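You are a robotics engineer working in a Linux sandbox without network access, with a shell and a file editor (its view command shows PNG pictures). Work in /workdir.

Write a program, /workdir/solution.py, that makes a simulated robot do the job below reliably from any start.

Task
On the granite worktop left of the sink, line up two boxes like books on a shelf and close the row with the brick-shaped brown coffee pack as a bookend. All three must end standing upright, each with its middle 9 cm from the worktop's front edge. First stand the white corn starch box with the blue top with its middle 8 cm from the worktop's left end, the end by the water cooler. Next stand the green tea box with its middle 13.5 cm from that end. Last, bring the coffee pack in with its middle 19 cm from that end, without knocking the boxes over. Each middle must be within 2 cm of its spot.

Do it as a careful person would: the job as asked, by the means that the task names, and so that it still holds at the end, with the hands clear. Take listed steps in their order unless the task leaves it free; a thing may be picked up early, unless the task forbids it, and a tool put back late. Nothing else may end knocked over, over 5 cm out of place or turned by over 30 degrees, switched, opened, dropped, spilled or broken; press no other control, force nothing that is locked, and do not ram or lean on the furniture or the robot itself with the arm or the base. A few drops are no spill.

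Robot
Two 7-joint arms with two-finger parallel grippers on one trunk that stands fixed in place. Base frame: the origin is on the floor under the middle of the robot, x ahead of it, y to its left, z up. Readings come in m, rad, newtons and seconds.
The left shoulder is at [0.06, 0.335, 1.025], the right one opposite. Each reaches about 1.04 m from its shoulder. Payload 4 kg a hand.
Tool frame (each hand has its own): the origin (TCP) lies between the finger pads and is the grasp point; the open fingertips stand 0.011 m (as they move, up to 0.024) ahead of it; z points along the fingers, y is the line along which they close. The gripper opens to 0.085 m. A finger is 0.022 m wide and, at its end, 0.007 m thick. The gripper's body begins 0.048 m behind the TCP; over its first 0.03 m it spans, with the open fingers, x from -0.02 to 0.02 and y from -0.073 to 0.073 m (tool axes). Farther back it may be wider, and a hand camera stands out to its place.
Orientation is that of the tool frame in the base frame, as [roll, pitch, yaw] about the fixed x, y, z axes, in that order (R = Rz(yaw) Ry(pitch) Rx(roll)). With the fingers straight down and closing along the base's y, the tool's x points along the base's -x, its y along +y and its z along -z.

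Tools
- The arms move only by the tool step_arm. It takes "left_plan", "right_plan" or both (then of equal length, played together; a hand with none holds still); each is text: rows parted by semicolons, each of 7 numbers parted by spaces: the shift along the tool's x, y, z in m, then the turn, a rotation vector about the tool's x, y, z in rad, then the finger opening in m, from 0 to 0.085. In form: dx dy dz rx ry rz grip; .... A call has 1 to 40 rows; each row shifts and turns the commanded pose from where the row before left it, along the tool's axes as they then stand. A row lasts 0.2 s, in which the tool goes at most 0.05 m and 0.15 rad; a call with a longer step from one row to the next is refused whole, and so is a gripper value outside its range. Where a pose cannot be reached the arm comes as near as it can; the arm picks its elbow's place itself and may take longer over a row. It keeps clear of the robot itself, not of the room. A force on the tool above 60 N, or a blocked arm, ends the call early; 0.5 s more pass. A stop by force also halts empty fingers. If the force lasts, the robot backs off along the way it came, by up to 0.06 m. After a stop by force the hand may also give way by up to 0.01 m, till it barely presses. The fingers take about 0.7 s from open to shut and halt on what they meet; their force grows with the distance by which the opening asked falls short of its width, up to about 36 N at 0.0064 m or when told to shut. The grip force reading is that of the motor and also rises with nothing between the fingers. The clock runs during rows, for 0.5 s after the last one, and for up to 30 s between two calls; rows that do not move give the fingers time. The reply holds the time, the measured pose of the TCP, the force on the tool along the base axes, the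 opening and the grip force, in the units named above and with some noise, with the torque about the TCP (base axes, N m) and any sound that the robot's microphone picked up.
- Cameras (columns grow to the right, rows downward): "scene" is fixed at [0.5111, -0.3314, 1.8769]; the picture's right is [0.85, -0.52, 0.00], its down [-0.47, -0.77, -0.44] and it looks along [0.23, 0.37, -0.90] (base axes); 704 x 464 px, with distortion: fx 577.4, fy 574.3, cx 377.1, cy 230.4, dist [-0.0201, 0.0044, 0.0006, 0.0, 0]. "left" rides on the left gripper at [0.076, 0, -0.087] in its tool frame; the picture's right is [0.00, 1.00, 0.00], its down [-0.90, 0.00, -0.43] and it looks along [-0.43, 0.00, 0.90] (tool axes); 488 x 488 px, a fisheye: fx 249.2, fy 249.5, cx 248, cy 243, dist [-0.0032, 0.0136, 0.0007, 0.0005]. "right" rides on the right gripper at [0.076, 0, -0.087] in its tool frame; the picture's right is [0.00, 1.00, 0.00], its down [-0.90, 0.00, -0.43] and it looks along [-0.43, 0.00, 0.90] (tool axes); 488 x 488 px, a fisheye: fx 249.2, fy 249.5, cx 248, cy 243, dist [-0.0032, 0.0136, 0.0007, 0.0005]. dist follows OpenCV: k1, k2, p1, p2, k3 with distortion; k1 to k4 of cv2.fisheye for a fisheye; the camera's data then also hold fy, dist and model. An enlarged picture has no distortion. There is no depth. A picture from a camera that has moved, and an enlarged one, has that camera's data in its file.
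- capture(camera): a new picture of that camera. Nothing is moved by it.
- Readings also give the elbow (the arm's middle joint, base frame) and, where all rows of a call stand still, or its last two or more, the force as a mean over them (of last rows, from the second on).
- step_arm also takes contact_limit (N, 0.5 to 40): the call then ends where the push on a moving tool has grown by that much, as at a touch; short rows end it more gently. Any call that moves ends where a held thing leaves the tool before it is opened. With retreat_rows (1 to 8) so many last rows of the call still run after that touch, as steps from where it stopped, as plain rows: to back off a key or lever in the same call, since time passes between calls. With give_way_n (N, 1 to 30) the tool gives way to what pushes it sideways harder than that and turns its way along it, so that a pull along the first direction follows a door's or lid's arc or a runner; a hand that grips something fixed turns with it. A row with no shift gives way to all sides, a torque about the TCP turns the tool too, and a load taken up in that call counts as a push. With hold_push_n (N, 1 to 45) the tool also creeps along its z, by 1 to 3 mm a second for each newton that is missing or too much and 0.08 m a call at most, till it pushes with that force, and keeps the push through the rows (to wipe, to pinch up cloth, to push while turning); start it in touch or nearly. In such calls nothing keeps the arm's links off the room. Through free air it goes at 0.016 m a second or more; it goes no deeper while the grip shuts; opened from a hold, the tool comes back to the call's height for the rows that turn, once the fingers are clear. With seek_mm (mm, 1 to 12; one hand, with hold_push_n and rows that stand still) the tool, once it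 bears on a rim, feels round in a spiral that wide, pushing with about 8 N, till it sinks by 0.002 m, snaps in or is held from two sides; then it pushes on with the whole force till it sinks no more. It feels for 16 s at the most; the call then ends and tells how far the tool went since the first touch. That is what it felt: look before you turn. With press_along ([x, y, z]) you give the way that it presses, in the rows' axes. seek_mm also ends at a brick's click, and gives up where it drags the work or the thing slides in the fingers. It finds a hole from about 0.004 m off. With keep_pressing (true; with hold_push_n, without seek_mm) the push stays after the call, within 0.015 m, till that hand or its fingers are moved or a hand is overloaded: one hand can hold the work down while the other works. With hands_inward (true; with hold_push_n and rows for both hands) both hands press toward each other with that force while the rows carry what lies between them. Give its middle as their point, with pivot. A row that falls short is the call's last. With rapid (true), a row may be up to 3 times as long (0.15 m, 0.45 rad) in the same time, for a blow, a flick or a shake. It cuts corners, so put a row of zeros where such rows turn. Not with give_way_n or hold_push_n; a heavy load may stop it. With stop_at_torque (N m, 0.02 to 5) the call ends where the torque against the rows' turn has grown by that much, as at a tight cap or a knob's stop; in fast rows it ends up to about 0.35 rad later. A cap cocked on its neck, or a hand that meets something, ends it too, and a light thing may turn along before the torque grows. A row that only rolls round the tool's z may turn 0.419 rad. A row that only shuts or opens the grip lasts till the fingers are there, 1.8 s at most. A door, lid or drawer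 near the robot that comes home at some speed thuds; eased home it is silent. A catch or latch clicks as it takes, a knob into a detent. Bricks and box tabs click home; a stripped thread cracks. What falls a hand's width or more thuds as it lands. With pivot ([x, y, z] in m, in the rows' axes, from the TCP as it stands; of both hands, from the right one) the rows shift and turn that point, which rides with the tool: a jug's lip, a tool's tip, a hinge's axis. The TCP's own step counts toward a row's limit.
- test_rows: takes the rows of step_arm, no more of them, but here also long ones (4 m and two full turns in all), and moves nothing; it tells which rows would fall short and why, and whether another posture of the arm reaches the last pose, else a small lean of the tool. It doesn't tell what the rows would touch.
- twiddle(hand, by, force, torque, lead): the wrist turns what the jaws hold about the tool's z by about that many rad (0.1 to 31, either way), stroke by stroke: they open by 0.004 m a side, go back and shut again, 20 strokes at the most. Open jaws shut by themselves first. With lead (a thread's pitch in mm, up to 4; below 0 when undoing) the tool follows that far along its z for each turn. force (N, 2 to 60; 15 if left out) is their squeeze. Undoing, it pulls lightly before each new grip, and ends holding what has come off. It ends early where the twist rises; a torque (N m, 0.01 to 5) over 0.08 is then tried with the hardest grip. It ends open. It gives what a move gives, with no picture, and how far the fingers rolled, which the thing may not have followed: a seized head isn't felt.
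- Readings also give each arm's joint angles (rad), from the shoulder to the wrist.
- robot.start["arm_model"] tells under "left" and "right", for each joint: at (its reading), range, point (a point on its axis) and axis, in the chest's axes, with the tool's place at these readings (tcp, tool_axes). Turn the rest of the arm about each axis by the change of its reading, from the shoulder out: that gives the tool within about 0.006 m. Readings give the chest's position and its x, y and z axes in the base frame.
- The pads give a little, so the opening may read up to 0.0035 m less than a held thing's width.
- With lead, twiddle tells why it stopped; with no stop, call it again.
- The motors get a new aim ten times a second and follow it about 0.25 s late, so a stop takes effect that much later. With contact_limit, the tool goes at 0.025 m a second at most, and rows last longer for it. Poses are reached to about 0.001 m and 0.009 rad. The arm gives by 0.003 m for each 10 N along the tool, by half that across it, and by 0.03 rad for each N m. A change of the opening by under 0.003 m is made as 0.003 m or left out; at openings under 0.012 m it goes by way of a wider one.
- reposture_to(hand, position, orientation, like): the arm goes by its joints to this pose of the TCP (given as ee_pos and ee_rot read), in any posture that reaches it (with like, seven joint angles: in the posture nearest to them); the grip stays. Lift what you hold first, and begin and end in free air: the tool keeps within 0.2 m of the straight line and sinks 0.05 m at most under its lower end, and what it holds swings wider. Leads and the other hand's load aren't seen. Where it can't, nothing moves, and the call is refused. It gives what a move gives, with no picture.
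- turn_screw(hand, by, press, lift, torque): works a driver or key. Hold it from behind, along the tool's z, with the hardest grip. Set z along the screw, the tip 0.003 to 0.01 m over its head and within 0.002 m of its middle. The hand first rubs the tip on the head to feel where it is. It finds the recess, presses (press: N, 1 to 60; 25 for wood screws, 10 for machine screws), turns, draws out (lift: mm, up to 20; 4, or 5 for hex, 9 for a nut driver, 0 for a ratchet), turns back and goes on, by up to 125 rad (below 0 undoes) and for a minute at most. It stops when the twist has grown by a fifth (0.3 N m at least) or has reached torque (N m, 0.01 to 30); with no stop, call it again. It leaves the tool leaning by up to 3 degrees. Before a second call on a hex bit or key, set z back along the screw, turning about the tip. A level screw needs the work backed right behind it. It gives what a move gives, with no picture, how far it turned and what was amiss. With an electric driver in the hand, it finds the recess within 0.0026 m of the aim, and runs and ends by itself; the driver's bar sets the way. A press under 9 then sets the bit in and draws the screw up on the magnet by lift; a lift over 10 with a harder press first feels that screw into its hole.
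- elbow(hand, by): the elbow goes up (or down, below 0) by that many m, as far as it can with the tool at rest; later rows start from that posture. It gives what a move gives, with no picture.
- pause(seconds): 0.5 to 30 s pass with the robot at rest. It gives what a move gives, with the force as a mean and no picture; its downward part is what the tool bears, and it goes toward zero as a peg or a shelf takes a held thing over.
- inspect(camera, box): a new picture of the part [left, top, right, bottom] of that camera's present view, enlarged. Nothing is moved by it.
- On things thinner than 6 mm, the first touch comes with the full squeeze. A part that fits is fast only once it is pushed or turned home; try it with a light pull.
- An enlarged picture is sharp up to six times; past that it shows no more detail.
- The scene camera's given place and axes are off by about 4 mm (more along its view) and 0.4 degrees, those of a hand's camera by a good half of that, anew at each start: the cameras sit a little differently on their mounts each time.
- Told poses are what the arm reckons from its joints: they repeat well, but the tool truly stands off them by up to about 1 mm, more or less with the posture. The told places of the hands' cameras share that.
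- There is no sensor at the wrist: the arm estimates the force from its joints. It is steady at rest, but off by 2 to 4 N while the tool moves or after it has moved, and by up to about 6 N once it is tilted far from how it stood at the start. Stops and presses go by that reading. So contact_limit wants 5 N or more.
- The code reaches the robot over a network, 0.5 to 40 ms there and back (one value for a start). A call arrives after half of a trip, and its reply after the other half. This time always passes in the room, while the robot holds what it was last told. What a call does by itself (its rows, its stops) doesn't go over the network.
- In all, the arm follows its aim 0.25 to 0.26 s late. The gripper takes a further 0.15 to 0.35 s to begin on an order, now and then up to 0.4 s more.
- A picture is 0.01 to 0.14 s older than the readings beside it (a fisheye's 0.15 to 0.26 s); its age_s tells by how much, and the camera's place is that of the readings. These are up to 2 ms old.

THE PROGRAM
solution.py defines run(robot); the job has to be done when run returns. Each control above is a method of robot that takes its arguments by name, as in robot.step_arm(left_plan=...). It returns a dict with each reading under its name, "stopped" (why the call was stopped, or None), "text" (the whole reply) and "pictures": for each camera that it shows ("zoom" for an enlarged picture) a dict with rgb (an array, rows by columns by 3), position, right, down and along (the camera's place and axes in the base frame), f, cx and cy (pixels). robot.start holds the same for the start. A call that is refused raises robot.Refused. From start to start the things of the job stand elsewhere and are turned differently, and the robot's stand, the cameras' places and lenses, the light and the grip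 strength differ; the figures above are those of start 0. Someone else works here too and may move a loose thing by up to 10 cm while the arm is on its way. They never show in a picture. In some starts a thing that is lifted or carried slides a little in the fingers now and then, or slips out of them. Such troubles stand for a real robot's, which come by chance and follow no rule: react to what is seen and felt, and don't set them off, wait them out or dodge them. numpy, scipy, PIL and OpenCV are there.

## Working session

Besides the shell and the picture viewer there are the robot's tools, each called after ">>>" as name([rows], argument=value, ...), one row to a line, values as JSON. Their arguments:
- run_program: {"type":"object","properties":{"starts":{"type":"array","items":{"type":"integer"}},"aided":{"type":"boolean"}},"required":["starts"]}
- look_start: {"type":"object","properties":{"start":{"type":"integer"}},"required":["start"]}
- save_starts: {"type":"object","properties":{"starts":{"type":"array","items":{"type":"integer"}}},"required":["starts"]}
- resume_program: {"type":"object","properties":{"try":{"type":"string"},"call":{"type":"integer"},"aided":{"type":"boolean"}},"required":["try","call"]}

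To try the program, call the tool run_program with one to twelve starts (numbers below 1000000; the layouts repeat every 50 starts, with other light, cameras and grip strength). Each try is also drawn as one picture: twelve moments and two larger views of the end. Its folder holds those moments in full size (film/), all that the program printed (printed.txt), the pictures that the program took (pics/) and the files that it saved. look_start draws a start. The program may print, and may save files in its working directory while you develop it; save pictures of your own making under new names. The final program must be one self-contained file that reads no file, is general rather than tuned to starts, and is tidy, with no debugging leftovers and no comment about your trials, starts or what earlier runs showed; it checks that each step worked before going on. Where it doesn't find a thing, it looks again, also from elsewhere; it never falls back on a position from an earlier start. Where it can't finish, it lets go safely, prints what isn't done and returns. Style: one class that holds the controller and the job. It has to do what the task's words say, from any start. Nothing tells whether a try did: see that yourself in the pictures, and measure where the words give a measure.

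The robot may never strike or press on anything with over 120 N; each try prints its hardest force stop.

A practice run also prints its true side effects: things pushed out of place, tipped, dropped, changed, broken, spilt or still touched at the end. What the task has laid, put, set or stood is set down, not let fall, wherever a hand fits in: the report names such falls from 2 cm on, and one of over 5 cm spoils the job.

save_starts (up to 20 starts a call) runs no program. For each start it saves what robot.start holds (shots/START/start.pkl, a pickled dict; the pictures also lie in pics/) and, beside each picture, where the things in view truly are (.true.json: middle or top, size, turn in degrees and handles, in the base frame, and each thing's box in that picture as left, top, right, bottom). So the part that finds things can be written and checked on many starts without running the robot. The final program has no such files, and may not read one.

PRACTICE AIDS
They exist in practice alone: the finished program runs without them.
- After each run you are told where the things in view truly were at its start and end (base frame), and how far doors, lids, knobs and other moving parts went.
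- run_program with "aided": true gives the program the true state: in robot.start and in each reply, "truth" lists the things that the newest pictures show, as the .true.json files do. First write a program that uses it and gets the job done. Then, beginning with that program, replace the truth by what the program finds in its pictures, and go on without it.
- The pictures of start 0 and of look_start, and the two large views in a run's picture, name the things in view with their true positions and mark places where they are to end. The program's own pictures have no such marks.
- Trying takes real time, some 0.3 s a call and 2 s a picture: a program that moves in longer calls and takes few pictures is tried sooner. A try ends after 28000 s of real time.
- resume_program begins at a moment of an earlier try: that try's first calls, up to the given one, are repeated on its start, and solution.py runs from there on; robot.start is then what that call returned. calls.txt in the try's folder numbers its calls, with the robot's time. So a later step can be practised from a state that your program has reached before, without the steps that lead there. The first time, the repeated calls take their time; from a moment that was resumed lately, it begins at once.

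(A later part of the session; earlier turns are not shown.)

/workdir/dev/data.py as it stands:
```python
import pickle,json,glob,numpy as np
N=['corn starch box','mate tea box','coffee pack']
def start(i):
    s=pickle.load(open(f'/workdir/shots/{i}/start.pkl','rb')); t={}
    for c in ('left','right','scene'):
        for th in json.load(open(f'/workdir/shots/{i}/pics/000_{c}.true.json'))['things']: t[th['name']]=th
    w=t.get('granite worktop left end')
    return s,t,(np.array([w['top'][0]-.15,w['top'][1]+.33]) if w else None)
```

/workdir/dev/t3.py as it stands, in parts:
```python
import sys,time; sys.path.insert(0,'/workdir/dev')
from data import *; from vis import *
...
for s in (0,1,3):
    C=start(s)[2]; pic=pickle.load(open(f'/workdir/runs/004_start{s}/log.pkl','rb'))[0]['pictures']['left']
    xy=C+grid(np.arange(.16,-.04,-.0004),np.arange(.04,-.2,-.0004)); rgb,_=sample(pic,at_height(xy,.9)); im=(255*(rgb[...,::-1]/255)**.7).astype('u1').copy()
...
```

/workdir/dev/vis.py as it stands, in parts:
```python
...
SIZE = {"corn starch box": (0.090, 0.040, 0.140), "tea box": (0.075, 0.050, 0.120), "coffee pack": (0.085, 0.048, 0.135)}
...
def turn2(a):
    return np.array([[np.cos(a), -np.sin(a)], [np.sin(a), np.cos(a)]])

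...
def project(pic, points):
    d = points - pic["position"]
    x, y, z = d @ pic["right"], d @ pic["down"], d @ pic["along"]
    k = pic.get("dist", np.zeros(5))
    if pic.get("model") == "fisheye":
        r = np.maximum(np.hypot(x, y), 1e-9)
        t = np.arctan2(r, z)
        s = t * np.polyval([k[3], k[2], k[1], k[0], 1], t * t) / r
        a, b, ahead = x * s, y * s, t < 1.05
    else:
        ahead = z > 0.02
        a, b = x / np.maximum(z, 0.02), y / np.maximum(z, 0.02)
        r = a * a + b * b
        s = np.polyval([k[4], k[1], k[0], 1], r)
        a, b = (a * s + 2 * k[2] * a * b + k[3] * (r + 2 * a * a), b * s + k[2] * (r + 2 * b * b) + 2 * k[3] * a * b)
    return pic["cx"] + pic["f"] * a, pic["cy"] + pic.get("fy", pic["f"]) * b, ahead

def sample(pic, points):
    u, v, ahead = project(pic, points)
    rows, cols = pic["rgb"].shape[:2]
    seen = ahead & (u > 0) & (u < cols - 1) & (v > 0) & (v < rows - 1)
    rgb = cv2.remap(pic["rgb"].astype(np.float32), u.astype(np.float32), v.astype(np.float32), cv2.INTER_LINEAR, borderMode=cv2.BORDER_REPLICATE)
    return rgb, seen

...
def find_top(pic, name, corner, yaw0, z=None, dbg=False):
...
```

View /tmp/a.png

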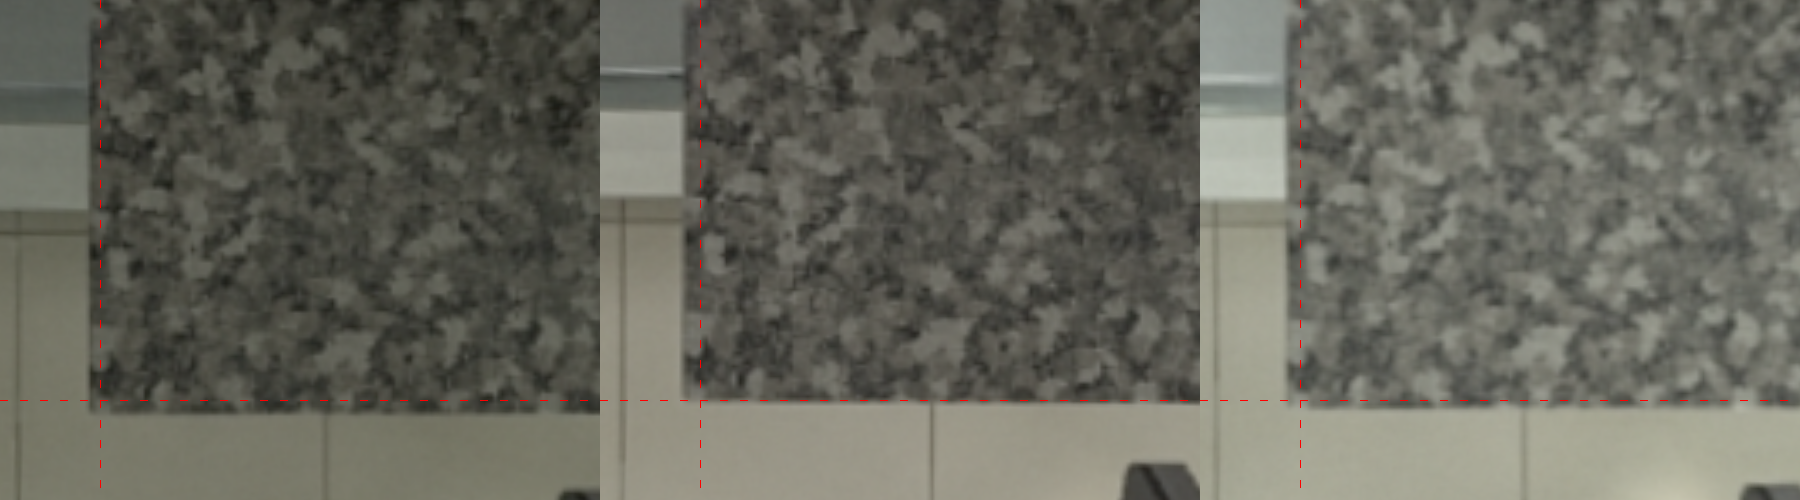

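```bash
cd /workdir; cat >> dev/vis.py <<'EOF'

PAD_OUTLINE = [((-0.007, 0.0425, 0.011), (0.007, 0.0425, 0.011)),
               ((0.0104, 0.0440, 0.0104), (0.0104, 0.0480, 0.0104)),
               ((0.011, 0.049, 0.002), (0.011, 0.049, 0.008)),
               ((-0.011, 0.0425, 0.002), (-0.011, 0.0425, 0.008))]

def mount_shift(pic, tcp, axes):
    eye = (pic["position"] - tcp) @ axes
    spots, normals = [], []
    for side in ([1, 1, 1], [1, -1, 1]):
        for a, b in np.array(PAD_OUTLINE) * side:
            n = np.cross(b - a, a - eye)
            n *= np.sign(n @ (a - np.array([0, 0.046, 0]) * side)) / np.linalg.norm(n)
            spots += list(np.linspace(a, b, 6))
            normals += [n] * 6
    spots, normals = np.array(spots), np.array(normals)
    shift = np.zeros(3)
    for step, reach in ((0.0008, 0.0008), (0.0002, 0.0005)):
        tries = shift + step * (np.indices((15, 15, 15)).reshape(3, -1).T - 7)
        light = [np.log(sample(pic, tcp + (spots + k * reach * normals - tries[:, None]) @ axes.T)[0].mean(-1) + 20) for k in (1, -1)]
        contrast = (light[0] - light[1]).mean(1)
        shift = tries[contrast.argmax()]
    return shift, contrast.max()
EOF
cat > dev/t4.py <<'EOF'
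import sys,time; sys.path.insert(0,'/workdir/dev')
from data import *; from vis import *
np.set_printoptions(precision=1,suppress=True,linewidth=200)
S={}
for i in range(30):
    s=start(i)[0]
    for h in ('left','right'):
        sh,c=mount_shift(s['pictures'][h],np.array(s[h+'_ee_pos']),Rotation.from_euler('xyz',s[h+'_ee_rot']).as_matrix()); S[i,h]=sh
        if i<5: print(i,h,sh*1000,round(c,2))
A=np.array(list(S.values()))*1000; print(A.mean(0),A.std(0),np.abs(A).max(0))
for s in (0,1,3):
    C=start(s)[2]
    for r in pickle.load(open(f'/workdir/runs/004_start{s}/log.pkl','rb')):
        h,pic=list(r['pictures'].items())[0]
        if r['tag'][:3] not in ('far','nea','ope'): continue
        n=r['tag'].split(' ',1)[1]; m=list(SIZE)[N.index(n)]; t={t['name']:t for t in r['truth']}
        ax=np.array([pic['right'],pic['down'],pic['along']]).T@np.array([[0,1,0],[-.9026,0,-.4303],[-.4303,0,.9026]])
        a=find_top(pic,m,C,0); b=find_top({**pic,'position':pic['position']+ax@(S[s,h]-A.mean(0)/1000)},m,C,0)
        print(s,r['tag'][:12],*[(np.array(x[0])-t[n]['centre'][:2])*1000 if x else None for x in (a,b)],b and round(b[2],3))
EOF
python3 dev/t4.py
```

```text
0 left [ 1.8  2.4 -2.2] 0.36
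0 right [0.2 2.  0.6] 0.58
1 left [-2.   5.4 -1. ] 0.41
1 right [-0.4  3.   5.2] 0.51
2 left [ 0.8  0.2 -2.2] 0.29
2 right [0.8 2.4 1.2] 0.49
3 left [2.4 1.  2. ] 0.36
3 right [-1.8 -2.   5.6] 0.36
4 left [0.6 1.  1.6] 0.35
4 right [ 2.2  2.2 -3.4] 0.38
[0.3 1.2 0.3] [2.4 1.8 2.7] [5.8 5.8 5.6]
0 far corn sta [-1.5  0.7] [-1.5 -0.5] 0.987
0 near corn st [-2.4 -0.5] [-2.7 -1.7] 0.985
0 open corn st [-2.6 -0.3] [-2.  -1.5] 0.999
0 far mate tea [ 1.9 -0.5] [ 1.8 -1.4] 0.971
0 near mate te [2.5 0.4] [ 2.7 -0.3] 0.97
0 open mate te [-1.7 -0.5] [-1.6 -1.3] 0.952
0 far coffee p [0.5 0.4] [ 0.6 -0.4] 0.985
0 near coffee  [ 0.8 -1.2] [ 1. -2.] 0.931
0 open coffee  [-6.4 -0.5] [-6.4 -1.4] 0.903
1 far corn sta [5.4 3.4] [ 2.6 -0.8] 0.973
1 near corn st [0.9 3.4] [-2.  -0.8] 0.952
1 open corn st [1.9 2.8] [-1.5 -1.4] 0.961
1 far mate tea [0.4 4.7] [2.5 2.8] 0.957
1 near mate te [-1.2  2.4] [2.  0.6] 0.976
1 open mate te [-1.7  2.7] [-0.   0.8] 0.949
1 far coffee p [-1.4  1.9] [0.9 0.1] 0.982
1 near coffee  [-2.8  3.2] [1.5 1.3] 0.965
1 open coffee  [-6.5  3. ] [-2.5  1.1] 0.937
3 far corn sta [0.3 1.5] [3.  1.7] 0.966
3 near corn st [-2.2  1.4] [0.8 1.6] 0.946
3 open corn st [-2.5  2. ] [0.7 2.3] 0.948
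3 far mate tea [-2.   0.1] [-0.8  3.3] 0.96
3 near mate te [-4.2  0.8] [-1.8  4.1] 0.943
3 open mate te [-3.  -0.1] [-3.   3.1] 0.95
3 far coffee p [-3.7  1.1] [-2.4  4.3] 0.973
3 near coffee  [-7.1  0. ] [-3.6  3.2] 0.931
3 open coffee  [-10.8   0.4] [-8.5  3.6] 0.892
```

```bash
cd /workdir; cat > dev/t5.py <<'EOF'
import sys,time; sys.path.insert(0,'/workdir/dev')
from data import *; from vis import *
rows=[]
for i,h in ((0,'left'),(0,'right'),(1,'left'),(1,'right'),(3,'left'),(3,'right')):
    s=start(i)[0]; pic=s['pictures'][h]; p,R=np.array(s[h+'_ee_pos']),Rotation.from_euler('xyz',s[h+'_ee_rot']).as_matrix()
    sh,c=mount_shift(pic,p,R); K=8
    im=cv2.resize((255*(pic['rgb'][...,::-1]/255)**.7).astype('u1'),None,fx=K,fy=K,interpolation=cv2.INTER_CUBIC)
    for side in (1,-1):
        for a,b in np.array(PAD_OUTLINE)*[1,side,1]:
            for d,col in ((0*sh,(255,0,0)),(sh,(0,0,255))):
                u,v,_=project(pic,p+(np.array([a,b])-d)@R.T); cv2.line(im,(int((u[0]+.5)*K),int((v[0]+.5)*K)),(int((u[1]+.5)*K),int((v[1]+.5)*K)),col,1)
    rows.append(np.hstack([im[270*K:330*K,125*K:180*K],im[270*K:330*K,315*K:370*K]]))
cv2.imwrite('/tmp/a.png',np.vstack([np.hstack(rows[k:k+2]) for k in (0,2,4)]))
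EOF
python3 dev/t5.py
```

```text
(no output)
```

View /tmp/a.png

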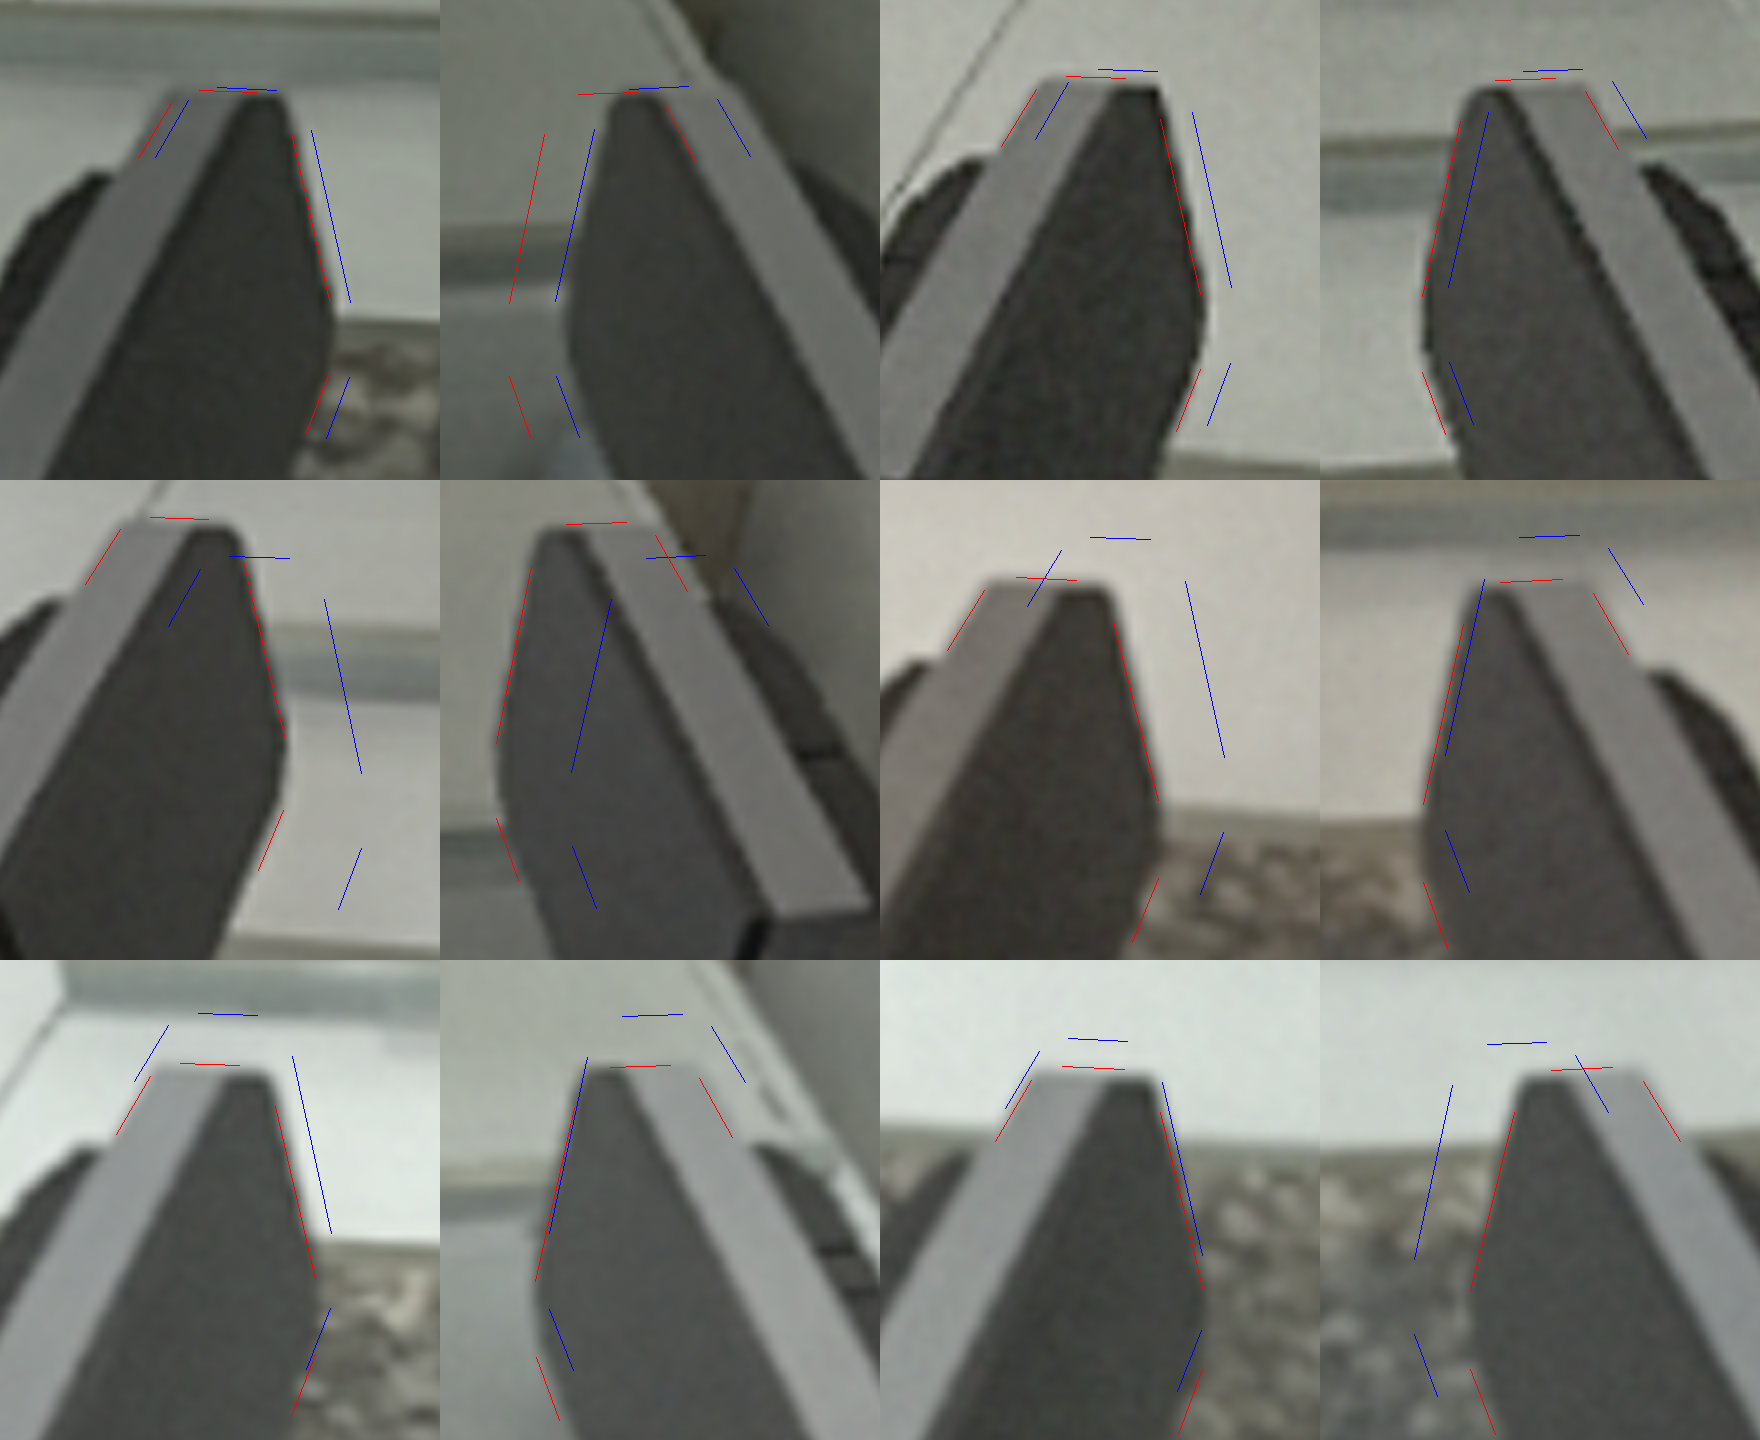

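```bash
cd /workdir; cat > dev/t6.py <<'EOF'
import sys,time; sys.path.insert(0,'/workdir/dev')
from data import *; from vis import *
np.set_printoptions(precision=1,suppress=True,linewidth=200)
for s in (0,1,3):
    st,_,C=start(s)
    for h in ('left','right'): print(s,h,'start fit',mount_shift(st['pictures'][h],np.array(st[h+'_ee_pos']),Rotation.from_euler('xyz',st[h+'_ee_rot']).as_matrix())[0]*1000)
    for r in pickle.load(open(f'/workdir/runs/004_start{s}/log.pkl','rb')):
        h,pic=list(r['pictures'].items())[0]
        if h=='scene': continue
        ax=np.array([pic['right'],pic['down'],pic['along']]).T@np.array([[0,1,0],[-.9026,0,-.4303],[-.4303,0,.9026]])
        tcp=pic['position']-ax@[.076,0,-.087]
        if r['tag']=='corner' : 
            sh,c=mount_shift(pic,tcp,ax); print('   corner fit',h,sh*1000,round(c,2))
        if r['tag'][:3] not in ('lif','dow'): continue
        n=r['tag'].split(' ',1)[1]; m=list(SIZE)[N.index(n)]; t={t['name']:t for t in r['truth']}
        z=t[n]['centre'][2]+SIZE[m][2]/2
        a=find_top(pic,m,C,0,z)
        if a: print('  ',h,r['tag'][:12],'seen in tool',(np.r_[a[0]-turn2(a[1])@[.03,0],z]-tcp)@ax*1000,'true',(np.r_[t[n]['centre'][:2],z]-[.03,0,0]-tcp)@ax*1000,round(a[2],3))
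EOF
python3 dev/t6.py
```

```text
0 left start fit [ 1.8  2.4 -2.2]
0 right start fit [0.2 2.  0.6]
   corner fit left [-0.8 -0.2  3.4] 0.48
   left lifted corn  seen in tool [17.6  0.1 -7.4] true [18.8  0.4 -5.5] 0.977
   left down corn st seen in tool [18.   0.1 -8. ] true [19.2 -0.8 -5.8] 0.975
   right lifted mate  seen in tool [22.7 -1.  -5.2] true [23.2 -1.2 -3.9] 0.957
   right down mate te seen in tool [22.9 -1.  -4.7] true [23.4 -1.6 -3.4] 0.968
   right lifted coffe seen in tool [ 1.6  0.2 -7.8] true [ 1.6 -1.5 -5.4] 0.976
   right down coffee  seen in tool [ 2.4 -0.9 -8.1] true [ 2.4 -0.8 -5.1] 0.973
1 left start fit [-2.   5.4 -1. ]
1 right start fit [-0.4  3.   5.2]
   corner fit left [-2.  4.  0.] 0.61
   left lifted corn  seen in tool [19.5 -4.2 -5.4] true [18.6 -0.5 -7. ] 0.968
   left down corn st seen in tool [19.5 -4.1 -5.5] true [18.6 -0.2 -7.1] 0.966
   right lifted mate  seen in tool [19.5 -3.4 -3.1] true [19.2 -0.3 -3.8] 0.969
   right down mate te seen in tool [54.6 64.2 80.4] true [53.9 63.9 78.8] 0.954
   right lifted coffe seen in tool [ -3.9  -3.7 -13.5] true [-3.9 -0.1 -8.1] 0.916
3 left start fit [2.4 1.  2. ]
3 right start fit [-1.8 -2.   5.6]
   corner fit left [1.  1.2 2.6] 0.44
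   left lifted corn  seen in tool [16.2 -1.4 -9.4] true [17.   0.2 -8.1] 0.947
   left down corn st seen in tool [16.3 -1.4 -9.7] true [17.4  0.1 -7.7] 0.948
   right lifted mate  seen in tool [22.2  0.7 -6.7] true [23.2  0.  -3.8] 0.981
   right down mate te seen in tool [22.   0.8 -6.8] true [23.3  0.2 -3.3] 0.981
   right lifted coffe seen in tool [  2.9   1.2 -13.1] true [ 2.9  0.6 -4. ] 0.94
   right down coffee  seen in tool [  3.2   0.9 -14. ] true [ 3.2  0.9 -3.4] 0.918
```

```bash
cd /workdir; ls -la . dev runs; cat dev/base.py; cat dev/vis.py; cat dev/data.py
```

```text
.:
total 32
drwxr-xr-x  7 agent agent 4096 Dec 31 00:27 .
drwxr-xr-x 22 root  root  4096 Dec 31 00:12 ..
drwxr-xr-x  2 agent agent 4096 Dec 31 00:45 dev
drwxr-xr-x  2 agent agent 4096 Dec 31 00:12 pics
drwxr-xr-x  7 agent agent 4096 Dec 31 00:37 runs
drwxr-xr-x 32 agent agent 4096 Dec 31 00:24 shots
-rw-r--r--  1 agent agent 4056 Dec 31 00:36 solution.py
drwxr-xr-x  3 agent agent 4096 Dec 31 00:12 start0

dev:
total 64
drwxr-xr-x 2 agent agent 4096 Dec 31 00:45 .
drwxr-xr-x 7 agent agent 4096 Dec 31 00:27 ..
-rw-r--r-- 1 agent agent 2203 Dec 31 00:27 base.py
-rw-r--r-- 1 agent agent 1498 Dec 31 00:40 col.py
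-rw-r--r-- 1 agent agent  432 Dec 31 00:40 data.py
-rw-r--r-- 1 agent agent 1046 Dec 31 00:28 geo.py
-rw-r--r-- 1 agent agent  448 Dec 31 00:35 sheet.py
-rw-r--r-- 1 agent agent 1297 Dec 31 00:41 t1.py
-rw-r--r-- 1 agent agent 1065 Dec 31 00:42 t2.py
-rw-r--r-- 1 agent agent  513 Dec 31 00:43 t3.py
-rw-r--r-- 1 agent agent 1151 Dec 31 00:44 t4.py
-rw-r--r-- 1 agent agent  908 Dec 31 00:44 t5.py
-rw-r--r-- 1 agent agent 1202 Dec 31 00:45 t6.py
-rw-r--r-- 1 agent agent 9049 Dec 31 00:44 vis.py

runs:
total 28
drwxr-xr-x 7 agent agent 4096 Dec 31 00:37 .
drwxr-xr-x 7 agent agent 4096 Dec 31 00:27 ..
drwxr-xr-x 4 agent agent 4096 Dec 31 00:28 003_start17
drwxr-xr-x 4 agent agent 4096 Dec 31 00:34 004_start0
drwxr-xr-x 4 agent agent 4096 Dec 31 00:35 004_start1
drwxr-xr-x 4 agent agent 4096 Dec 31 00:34 004_start3
drwxr-xr-x 4 agent agent 4096 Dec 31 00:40 005_start0
import numpy as np, pickle, time
from scipy.spatial.transform import Rotation as Rot
class B:
    def __init__(s, robot):
        s.r=robot; s.st=dict(robot.start); s.grip={'left':.085,'right':.085}; s.n=0
    def upd(s, rep):
        s.st.update({k:v for k,v in rep.items() if k!='pictures'}); return rep
    def pose(s,h):
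        return np.array(s.st[h+'_ee_pos']), Rot.from_euler('xyz',s.st[h+'_ee_rot']).as_matrix()
    def rows(s,p0,R0,way,grip,step=.04,turn=.14):
        out=[]
        for p1,R1 in way:
            rv=Rot.from_matrix(R0.T@R1).as_rotvec(); d=np.asarray(p1)-p0
            n=max(1,int(np.ceil(max(np.linalg.norm(d)/step,np.linalg.norm(rv)/turn))))
            for i in range(n):
                R=R0@Rot.from_rotvec(rv*i/n).as_matrix()
                out.append([*(R.T@d/n),*(rv/n),grip])
            p0,R0=np.asarray(p1),R1
        return out
    def txt(s,rows): return '; '.join(' '.join('%.5f'%v for v in r) for r in rows)
    def move(s,h,way,grip=None,step=.04,turn=.14,**kw):
        if grip is not None: s.grip[h]=grip
        rows=s.rows(*s.pose(h),way,s.grip[h],step,turn)
        for i in range(0,len(rows),40):
            rep=s.upd(s.r.step_arm(**{h+'_plan':s.txt(rows[i:i+40])},**kw))
            if rep['stopped']: print('STOP',rep['stopped']); break
        p,R=s.pose(h)
        print(h,'t=%.1f'%s.st['time'],'err',np.round(p-way[-1][0],4),np.round(Rot.from_matrix(R@way[-1][1].T).as_rotvec(),3),s.st[h+'_joint angles'],s.st[h+'_force'],s.st[h+'_grip_width'],s.st[h+'_grasp_force'])
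        return rep
    def jaws(s,h,w):
        s.grip[h]=w
        return s.upd(s.r.step_arm(**{h+'_plan':s.txt([[0]*6+[w]])}))
    def flip(s,h):
        sg=-1 if h=='left' else 1
        s.upd(s.r.step_arm(**{h+'_plan':s.txt([[0,0,0,0,0,sg*np.pi/8,.085]]*8)}))
    def keep(s,name,rep):
        pickle.dump(rep,open(name+'.pkl','wb'))
def tool(pitch,yaw=0.):
    t=np.radians(pitch)
    R=np.array([[np.cos(t),0,np.sin(t)],[0,-1,0],[np.sin(t),0,-np.cos(t)]])
    return Rot.from_euler('z',yaw).as_matrix()@R
def proj(pic,P):
    d=np.asarray(P)-pic['position']; return pic['cx']+pic['f']*(d@pic['right'])/(d@pic['along']), pic['cy']+pic['f']*(d@pic['down'])/(d@pic['along'])
import cv2
import numpy as np
from scipy import ndimage
from scipy.spatial.transform import Rotation

TOP = 0.90
SIZE = {"corn starch box": (0.090, 0.040, 0.140), "tea box": (0.075, 0.050, 0.120), "coffee pack": (0.085, 0.048, 0.135)}
TINT = {"corn starch box": (-0.65, 0.44), "tea box": (-0.31, -0.60), "coffee pack": (0.19, -0.50)}

def turn2(a):
    return np.array([[np.cos(a), -np.sin(a)], [np.sin(a), np.cos(a)]])

def at_height(xy, z):
    return np.concatenate([xy, np.full(xy.shape[:-1] + (1,), z)], -1)

def grid(xs, ys):
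    return np.stack(np.meshgrid(xs, ys, indexing="ij"), -1)

def project(pic, points):
    d = points - pic["position"]
    x, y, z = d @ pic["right"], d @ pic["down"], d @ pic["along"]
    k = pic.get("dist", np.zeros(5))
    if pic.get("model") == "fisheye":
        r = np.maximum(np.hypot(x, y), 1e-9)
        t = np.arctan2(r, z)
        s = t * np.polyval([k[3], k[2], k[1], k[0], 1], t * t) / r
        a, b, ahead = x * s, y * s, t < 1.05
    else:
        ahead = z > 0.02
        a, b = x / np.maximum(z, 0.02), y / np.maximum(z, 0.02)
        r = a * a + b * b
        s = np.polyval([k[4], k[1], k[0], 1], r)
        a, b = (a * s + 2 * k[2] * a * b + k[3] * (r + 2 * a * a), b * s + k[2] * (r + 2 * b * b) + 2 * k[3] * a * b)
    return pic["cx"] + pic["f"] * a, pic["cy"] + pic.get("fy", pic["f"]) * b, ahead

def sample(pic, points):
    u, v, ahead = project(pic, points)
    rows, cols = pic["rgb"].shape[:2]
    seen = ahead & (u > 0) & (u < cols - 1) & (v > 0) & (v < rows - 1)
    rgb = cv2.remap(pic["rgb"].astype(np.float32), u.astype(np.float32), v.astype(np.float32), cv2.INTER_LINEAR, borderMode=cv2.BORDER_REPLICATE)
    return rgb, seen

def speckle(pic, xy, step):
    rgb, seen = sample(pic, at_height(xy, TOP))
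    grey = ndimage.gaussian_filter(np.log(rgb.mean(-1) + 4), 0.7)
    bends = [np.abs(2 * grey - np.roll(grey, s, (0, 1)) - np.roll(grey, np.negative(s), (0, 1))) for s in ((3, 0), (0, 3), (2, 2), (2, -2))]
    level = np.min([cv2.medianBlur(np.clip(b * 500, 0, 255).astype(np.uint8), 7) for b in bends], 0) / 500
    return level, seen

def rough_corner(pic):
    step = 0.003
    xy = grid(np.arange(0.35, 1.15, step), np.arange(-0.35, 0.65, step))
    level, seen = speckle(pic, xy, step)
    vote = np.where(seen, np.clip((level - 0.075) / 0.03, -1, 1), 0).astype(np.float32)
    best = (-1, None, None)
    offsets = grid(*[np.arange(-100, 101) * step] * 2)
    for yaw in np.radians(np.arange(-12, 13, 3)):
        x, y = np.moveaxis(offsets @ turn2(yaw), -1, 0)
        front = (np.abs(x) < 0.05) & (y < 0) & (y > -0.28)
        end = (np.abs(y) < 0.05) & (x > 0) & (x < 0.12)
        kernel = np.sign(x) * front / front.sum() - np.sign(y) * end / end.sum()
        score = cv2.filter2D(vote, -1, kernel.astype(np.float32), borderType=cv2.BORDER_CONSTANT) / 2
        at = np.unravel_index(score.argmax(), score.shape)
        if score[at] > best[0]:
            best = (score[at], xy[at], yaw)
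    return best

def edge_offset(pic, start, along, outward, length):
    step = 0.0005
    out = np.arange(-0.03, 0.03, step)
    xy = start + out[:, None, None] * outward + np.arange(0, length, 0.001)[None, :, None] * along
    rgb, seen = sample(pic, at_height(xy, TOP))
    if not seen[20:-20].all():
        return None
    grey = np.log(rgb.mean(-1) + 4)
    rough = np.abs(ndimage.gaussian_filter1d(grey, 1.5, axis=1) - ndimage.gaussian_filter1d(grey, 8, axis=1)).mean(1)
    inside, outside = np.median(rough[:40]), np.median(rough[-40:])
    if inside < 2 * outside:
        return None
    return out[np.cumsum(np.minimum(rough, inside) - (inside + outside) / 2).argmax()]

def fine_corner(pic, corner, yaw):
    for _ in range(2):
        back, left = turn2(yaw).T
        spots = np.arange(0.015, 0.30, 0.04)
        front = [(s + 0.03, edge_offset(pic, corner - s * left, -left, -back, 0.06)) for s in spots]
        front = np.array([f for f in front if f[1] is not None])
        end = [edge_offset(pic, corner + s * back, back, left, 0.06) for s in (0.012, 0.035, 0.06)]
        end = [e for e in end if e is not None]
        if len(front) < 3 or not end:
            return None
        slope, offset = stats.theilslopes(front[:, 1], front[:, 0], method="joint")[:2]
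        corner, yaw = corner - offset * back + np.median(end) * left, yaw - slope
    return corner, yaw
from scipy import stats

def chroma(rgb):
    log = np.log(rgb + 4)
    return np.stack([log[..., 0] - log[..., 1], log[..., 2] - log[..., 1]], -1)

def likeness(rgb, tint):
    return np.clip(1.3 - np.linalg.norm(chroma(rgb) - tint, axis=-1) / 0.36, 0, 1).astype(np.float32)

def find_top(pic, name, corner, yaw0, z=None, dbg=False):
    length, width, height = SIZE[name]
    z = TOP + height if z is None else z
    step = 0.002
    rgb, seen = sample(pic, at_height(corner + grid(np.arange(0.01, 0.3, 0.004), -np.arange(0.01, 0.6, 0.004)) @ turn2(yaw0).T, TOP))
    if seen.sum() < 200:
        return None
    tint = chroma(np.median(rgb[seen], 0)) + TINT[name]
    xy = corner + grid(np.arange(-0.1, 0.48, step), np.arange(-0.85, 0.1, step))
    rgb, seen = sample(pic, at_height(xy, z))
    like = likeness(cv2.GaussianBlur(rgb, (0, 0), 0.7), tint) * seen
    best = (0, None, None)
    offsets = grid(*[np.arange(-32, 33) * step] * 2)
    for yaw in np.radians(np.arange(-90, 90, 7.5)):
        out = (np.abs(offsets @ turn2(yaw)) - [length / 2, width / 2]).max(-1)
        rim, round_it = (out < 0) & (out > -0.01), (out > 0) & (out < 0.01)
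        score = cv2.filter2D(like, -1, (rim / rim.sum() - round_it / round_it.sum()).astype(np.float32))
        at = np.unravel_index(score.argmax(), score.shape)
        if score[at] > best[0]:
            best = (score[at], xy[at], yaw)
    score, middle, yaw = best
    if score < 0.3:
        if dbg: print('low', score)
        return None
    half = np.array([length, width]) / 2
    stations = [(n * np.array([0, 1.0]), np.array([s, n]) * half) for n in (-1, 1) for s in (-0.72, -0.36, 0, 0.36, 0.72)]
    stations += [(n * np.array([1.0, 0]), np.array([n, s]) * half) for n in (-1, 1) for s in (-0.55, 0, 0.55)]
    normal, spot = np.array(stations).transpose(1, 0, 2)
    tangent = normal[:, ::-1]
    design = np.c_[normal, spot[:, 0] * normal[:, 1] - spot[:, 1] * normal[:, 0], (spot * normal).sum(1)]
    out = np.arange(-0.012, 0.012, 0.00025)
    strips = (spot[:, None, None] + out[None, :, None, None] * normal[:, None, None]
              + np.linspace(-0.006, 0.006, 9)[None, None, :, None] * tangent[:, None, None])
    scale = 1.0
    for _ in range(3):
        rgb, seen = sample(pic, at_height(middle + scale * strips.reshape(-1, 9, 2) @ turn2(yaw).T, z))
        profile = (likeness(rgb, tint) * seen).mean(1).reshape(len(spot), -1)
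        whole = seen.reshape(len(spot), -1).mean(1) > 0.75
        drop = -ndimage.gaussian_filter1d(profile, 5, axis=1, order=1, mode="nearest") * 12.5
        beyond = np.cumsum(profile[:, ::-1], 1)[:, ::-1] / 24
        at = (drop - beyond / 2).argmax(1)
        sharp = whole & (drop[np.arange(len(spot)), at] > 0.3)
        if sharp.sum() < 8:
            if dbg: print('few', sharp.sum())
            return None
        weight = sharp * 1.0
        for _ in range(8):
            fit = np.linalg.lstsq(np.vstack([design * weight[:, None], [0, 0, 0, 0.005]]), np.r_[out[at] * weight, 0.005 * (1 - scale)], rcond=None)[0]
            miss = np.abs(design @ fit - out[at])
            weight = sharp / np.sqrt(1 + (miss / 0.001) ** 2)
        middle, yaw, scale = middle + scale * turn2(yaw) @ fit[:2], yaw + fit[2], scale * (1 + fit[3])
    good = sharp & (miss < 0.002)
    sides = [good[:5].sum(), good[5:10].sum(), good[10:13].sum(), good[13:].sum()]
    if dbg: return middle, yaw, scale, score, sides
    if good.sum() < 10 or min(sides[:2]) < 2 or abs(scale - 1) > 0.12:
        return None
    return middle, yaw, scale

PAD_OUTLINE = [((-0.007, 0.0425, 0.011), (0.007, 0.0425, 0.011)),
               ((0.0104, 0.0440, 0.0104), (0.0104, 0.0480, 0.0104)),
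               ((0.011, 0.049, 0.002), (0.011, 0.049, 0.008)),
               ((-0.011, 0.0425, 0.002), (-0.011, 0.0425, 0.008))]

def mount_shift(pic, tcp, axes):
    eye = (pic["position"] - tcp) @ axes
    spots, normals = [], []
    for side in ([1, 1, 1], [1, -1, 1]):
        for a, b in np.array(PAD_OUTLINE) * side:
            n = np.cross(b - a, a - eye)
            n *= np.sign(n @ (a - np.array([0, 0.046, 0]) * side)) / np.linalg.norm(n)
            spots += list(np.linspace(a, b, 6))
            normals += [n] * 6
    spots, normals = np.array(spots), np.array(normals)
    shift = np.zeros(3)
    for step, reach in ((0.0008, 0.0008), (0.0002, 0.0005)):
        tries = shift + step * (np.indices((15, 15, 15)).reshape(3, -1).T - 7)
        light = [np.log(sample(pic, tcp + (spots + k * reach * normals - tries[:, None]) @ axes.T)[0].mean(-1) + 20) for k in (1, -1)]
        contrast = (light[0] - light[1]).mean(1)
        shift = tries[contrast.argmax()]
    return shift, contrast.max()
import pickle,json,glob,numpy as np
N=['corn starch box','mate tea box','coffee pack']
def start(i):
    s=pickle.load(open(f'/workdir/shots/{i}/start.pkl','rb')); t={}
    for c in ('left','right','scene'):
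        for th in json.load(open(f'/workdir/shots/{i}/pics/000_{c}.true.json'))['things']: t[th['name']]=th
    w=t.get('granite worktop left end')
    return s,t,(np.array([w['top'][0]-.15,w['top'][1]+.33]) if w else None)
```

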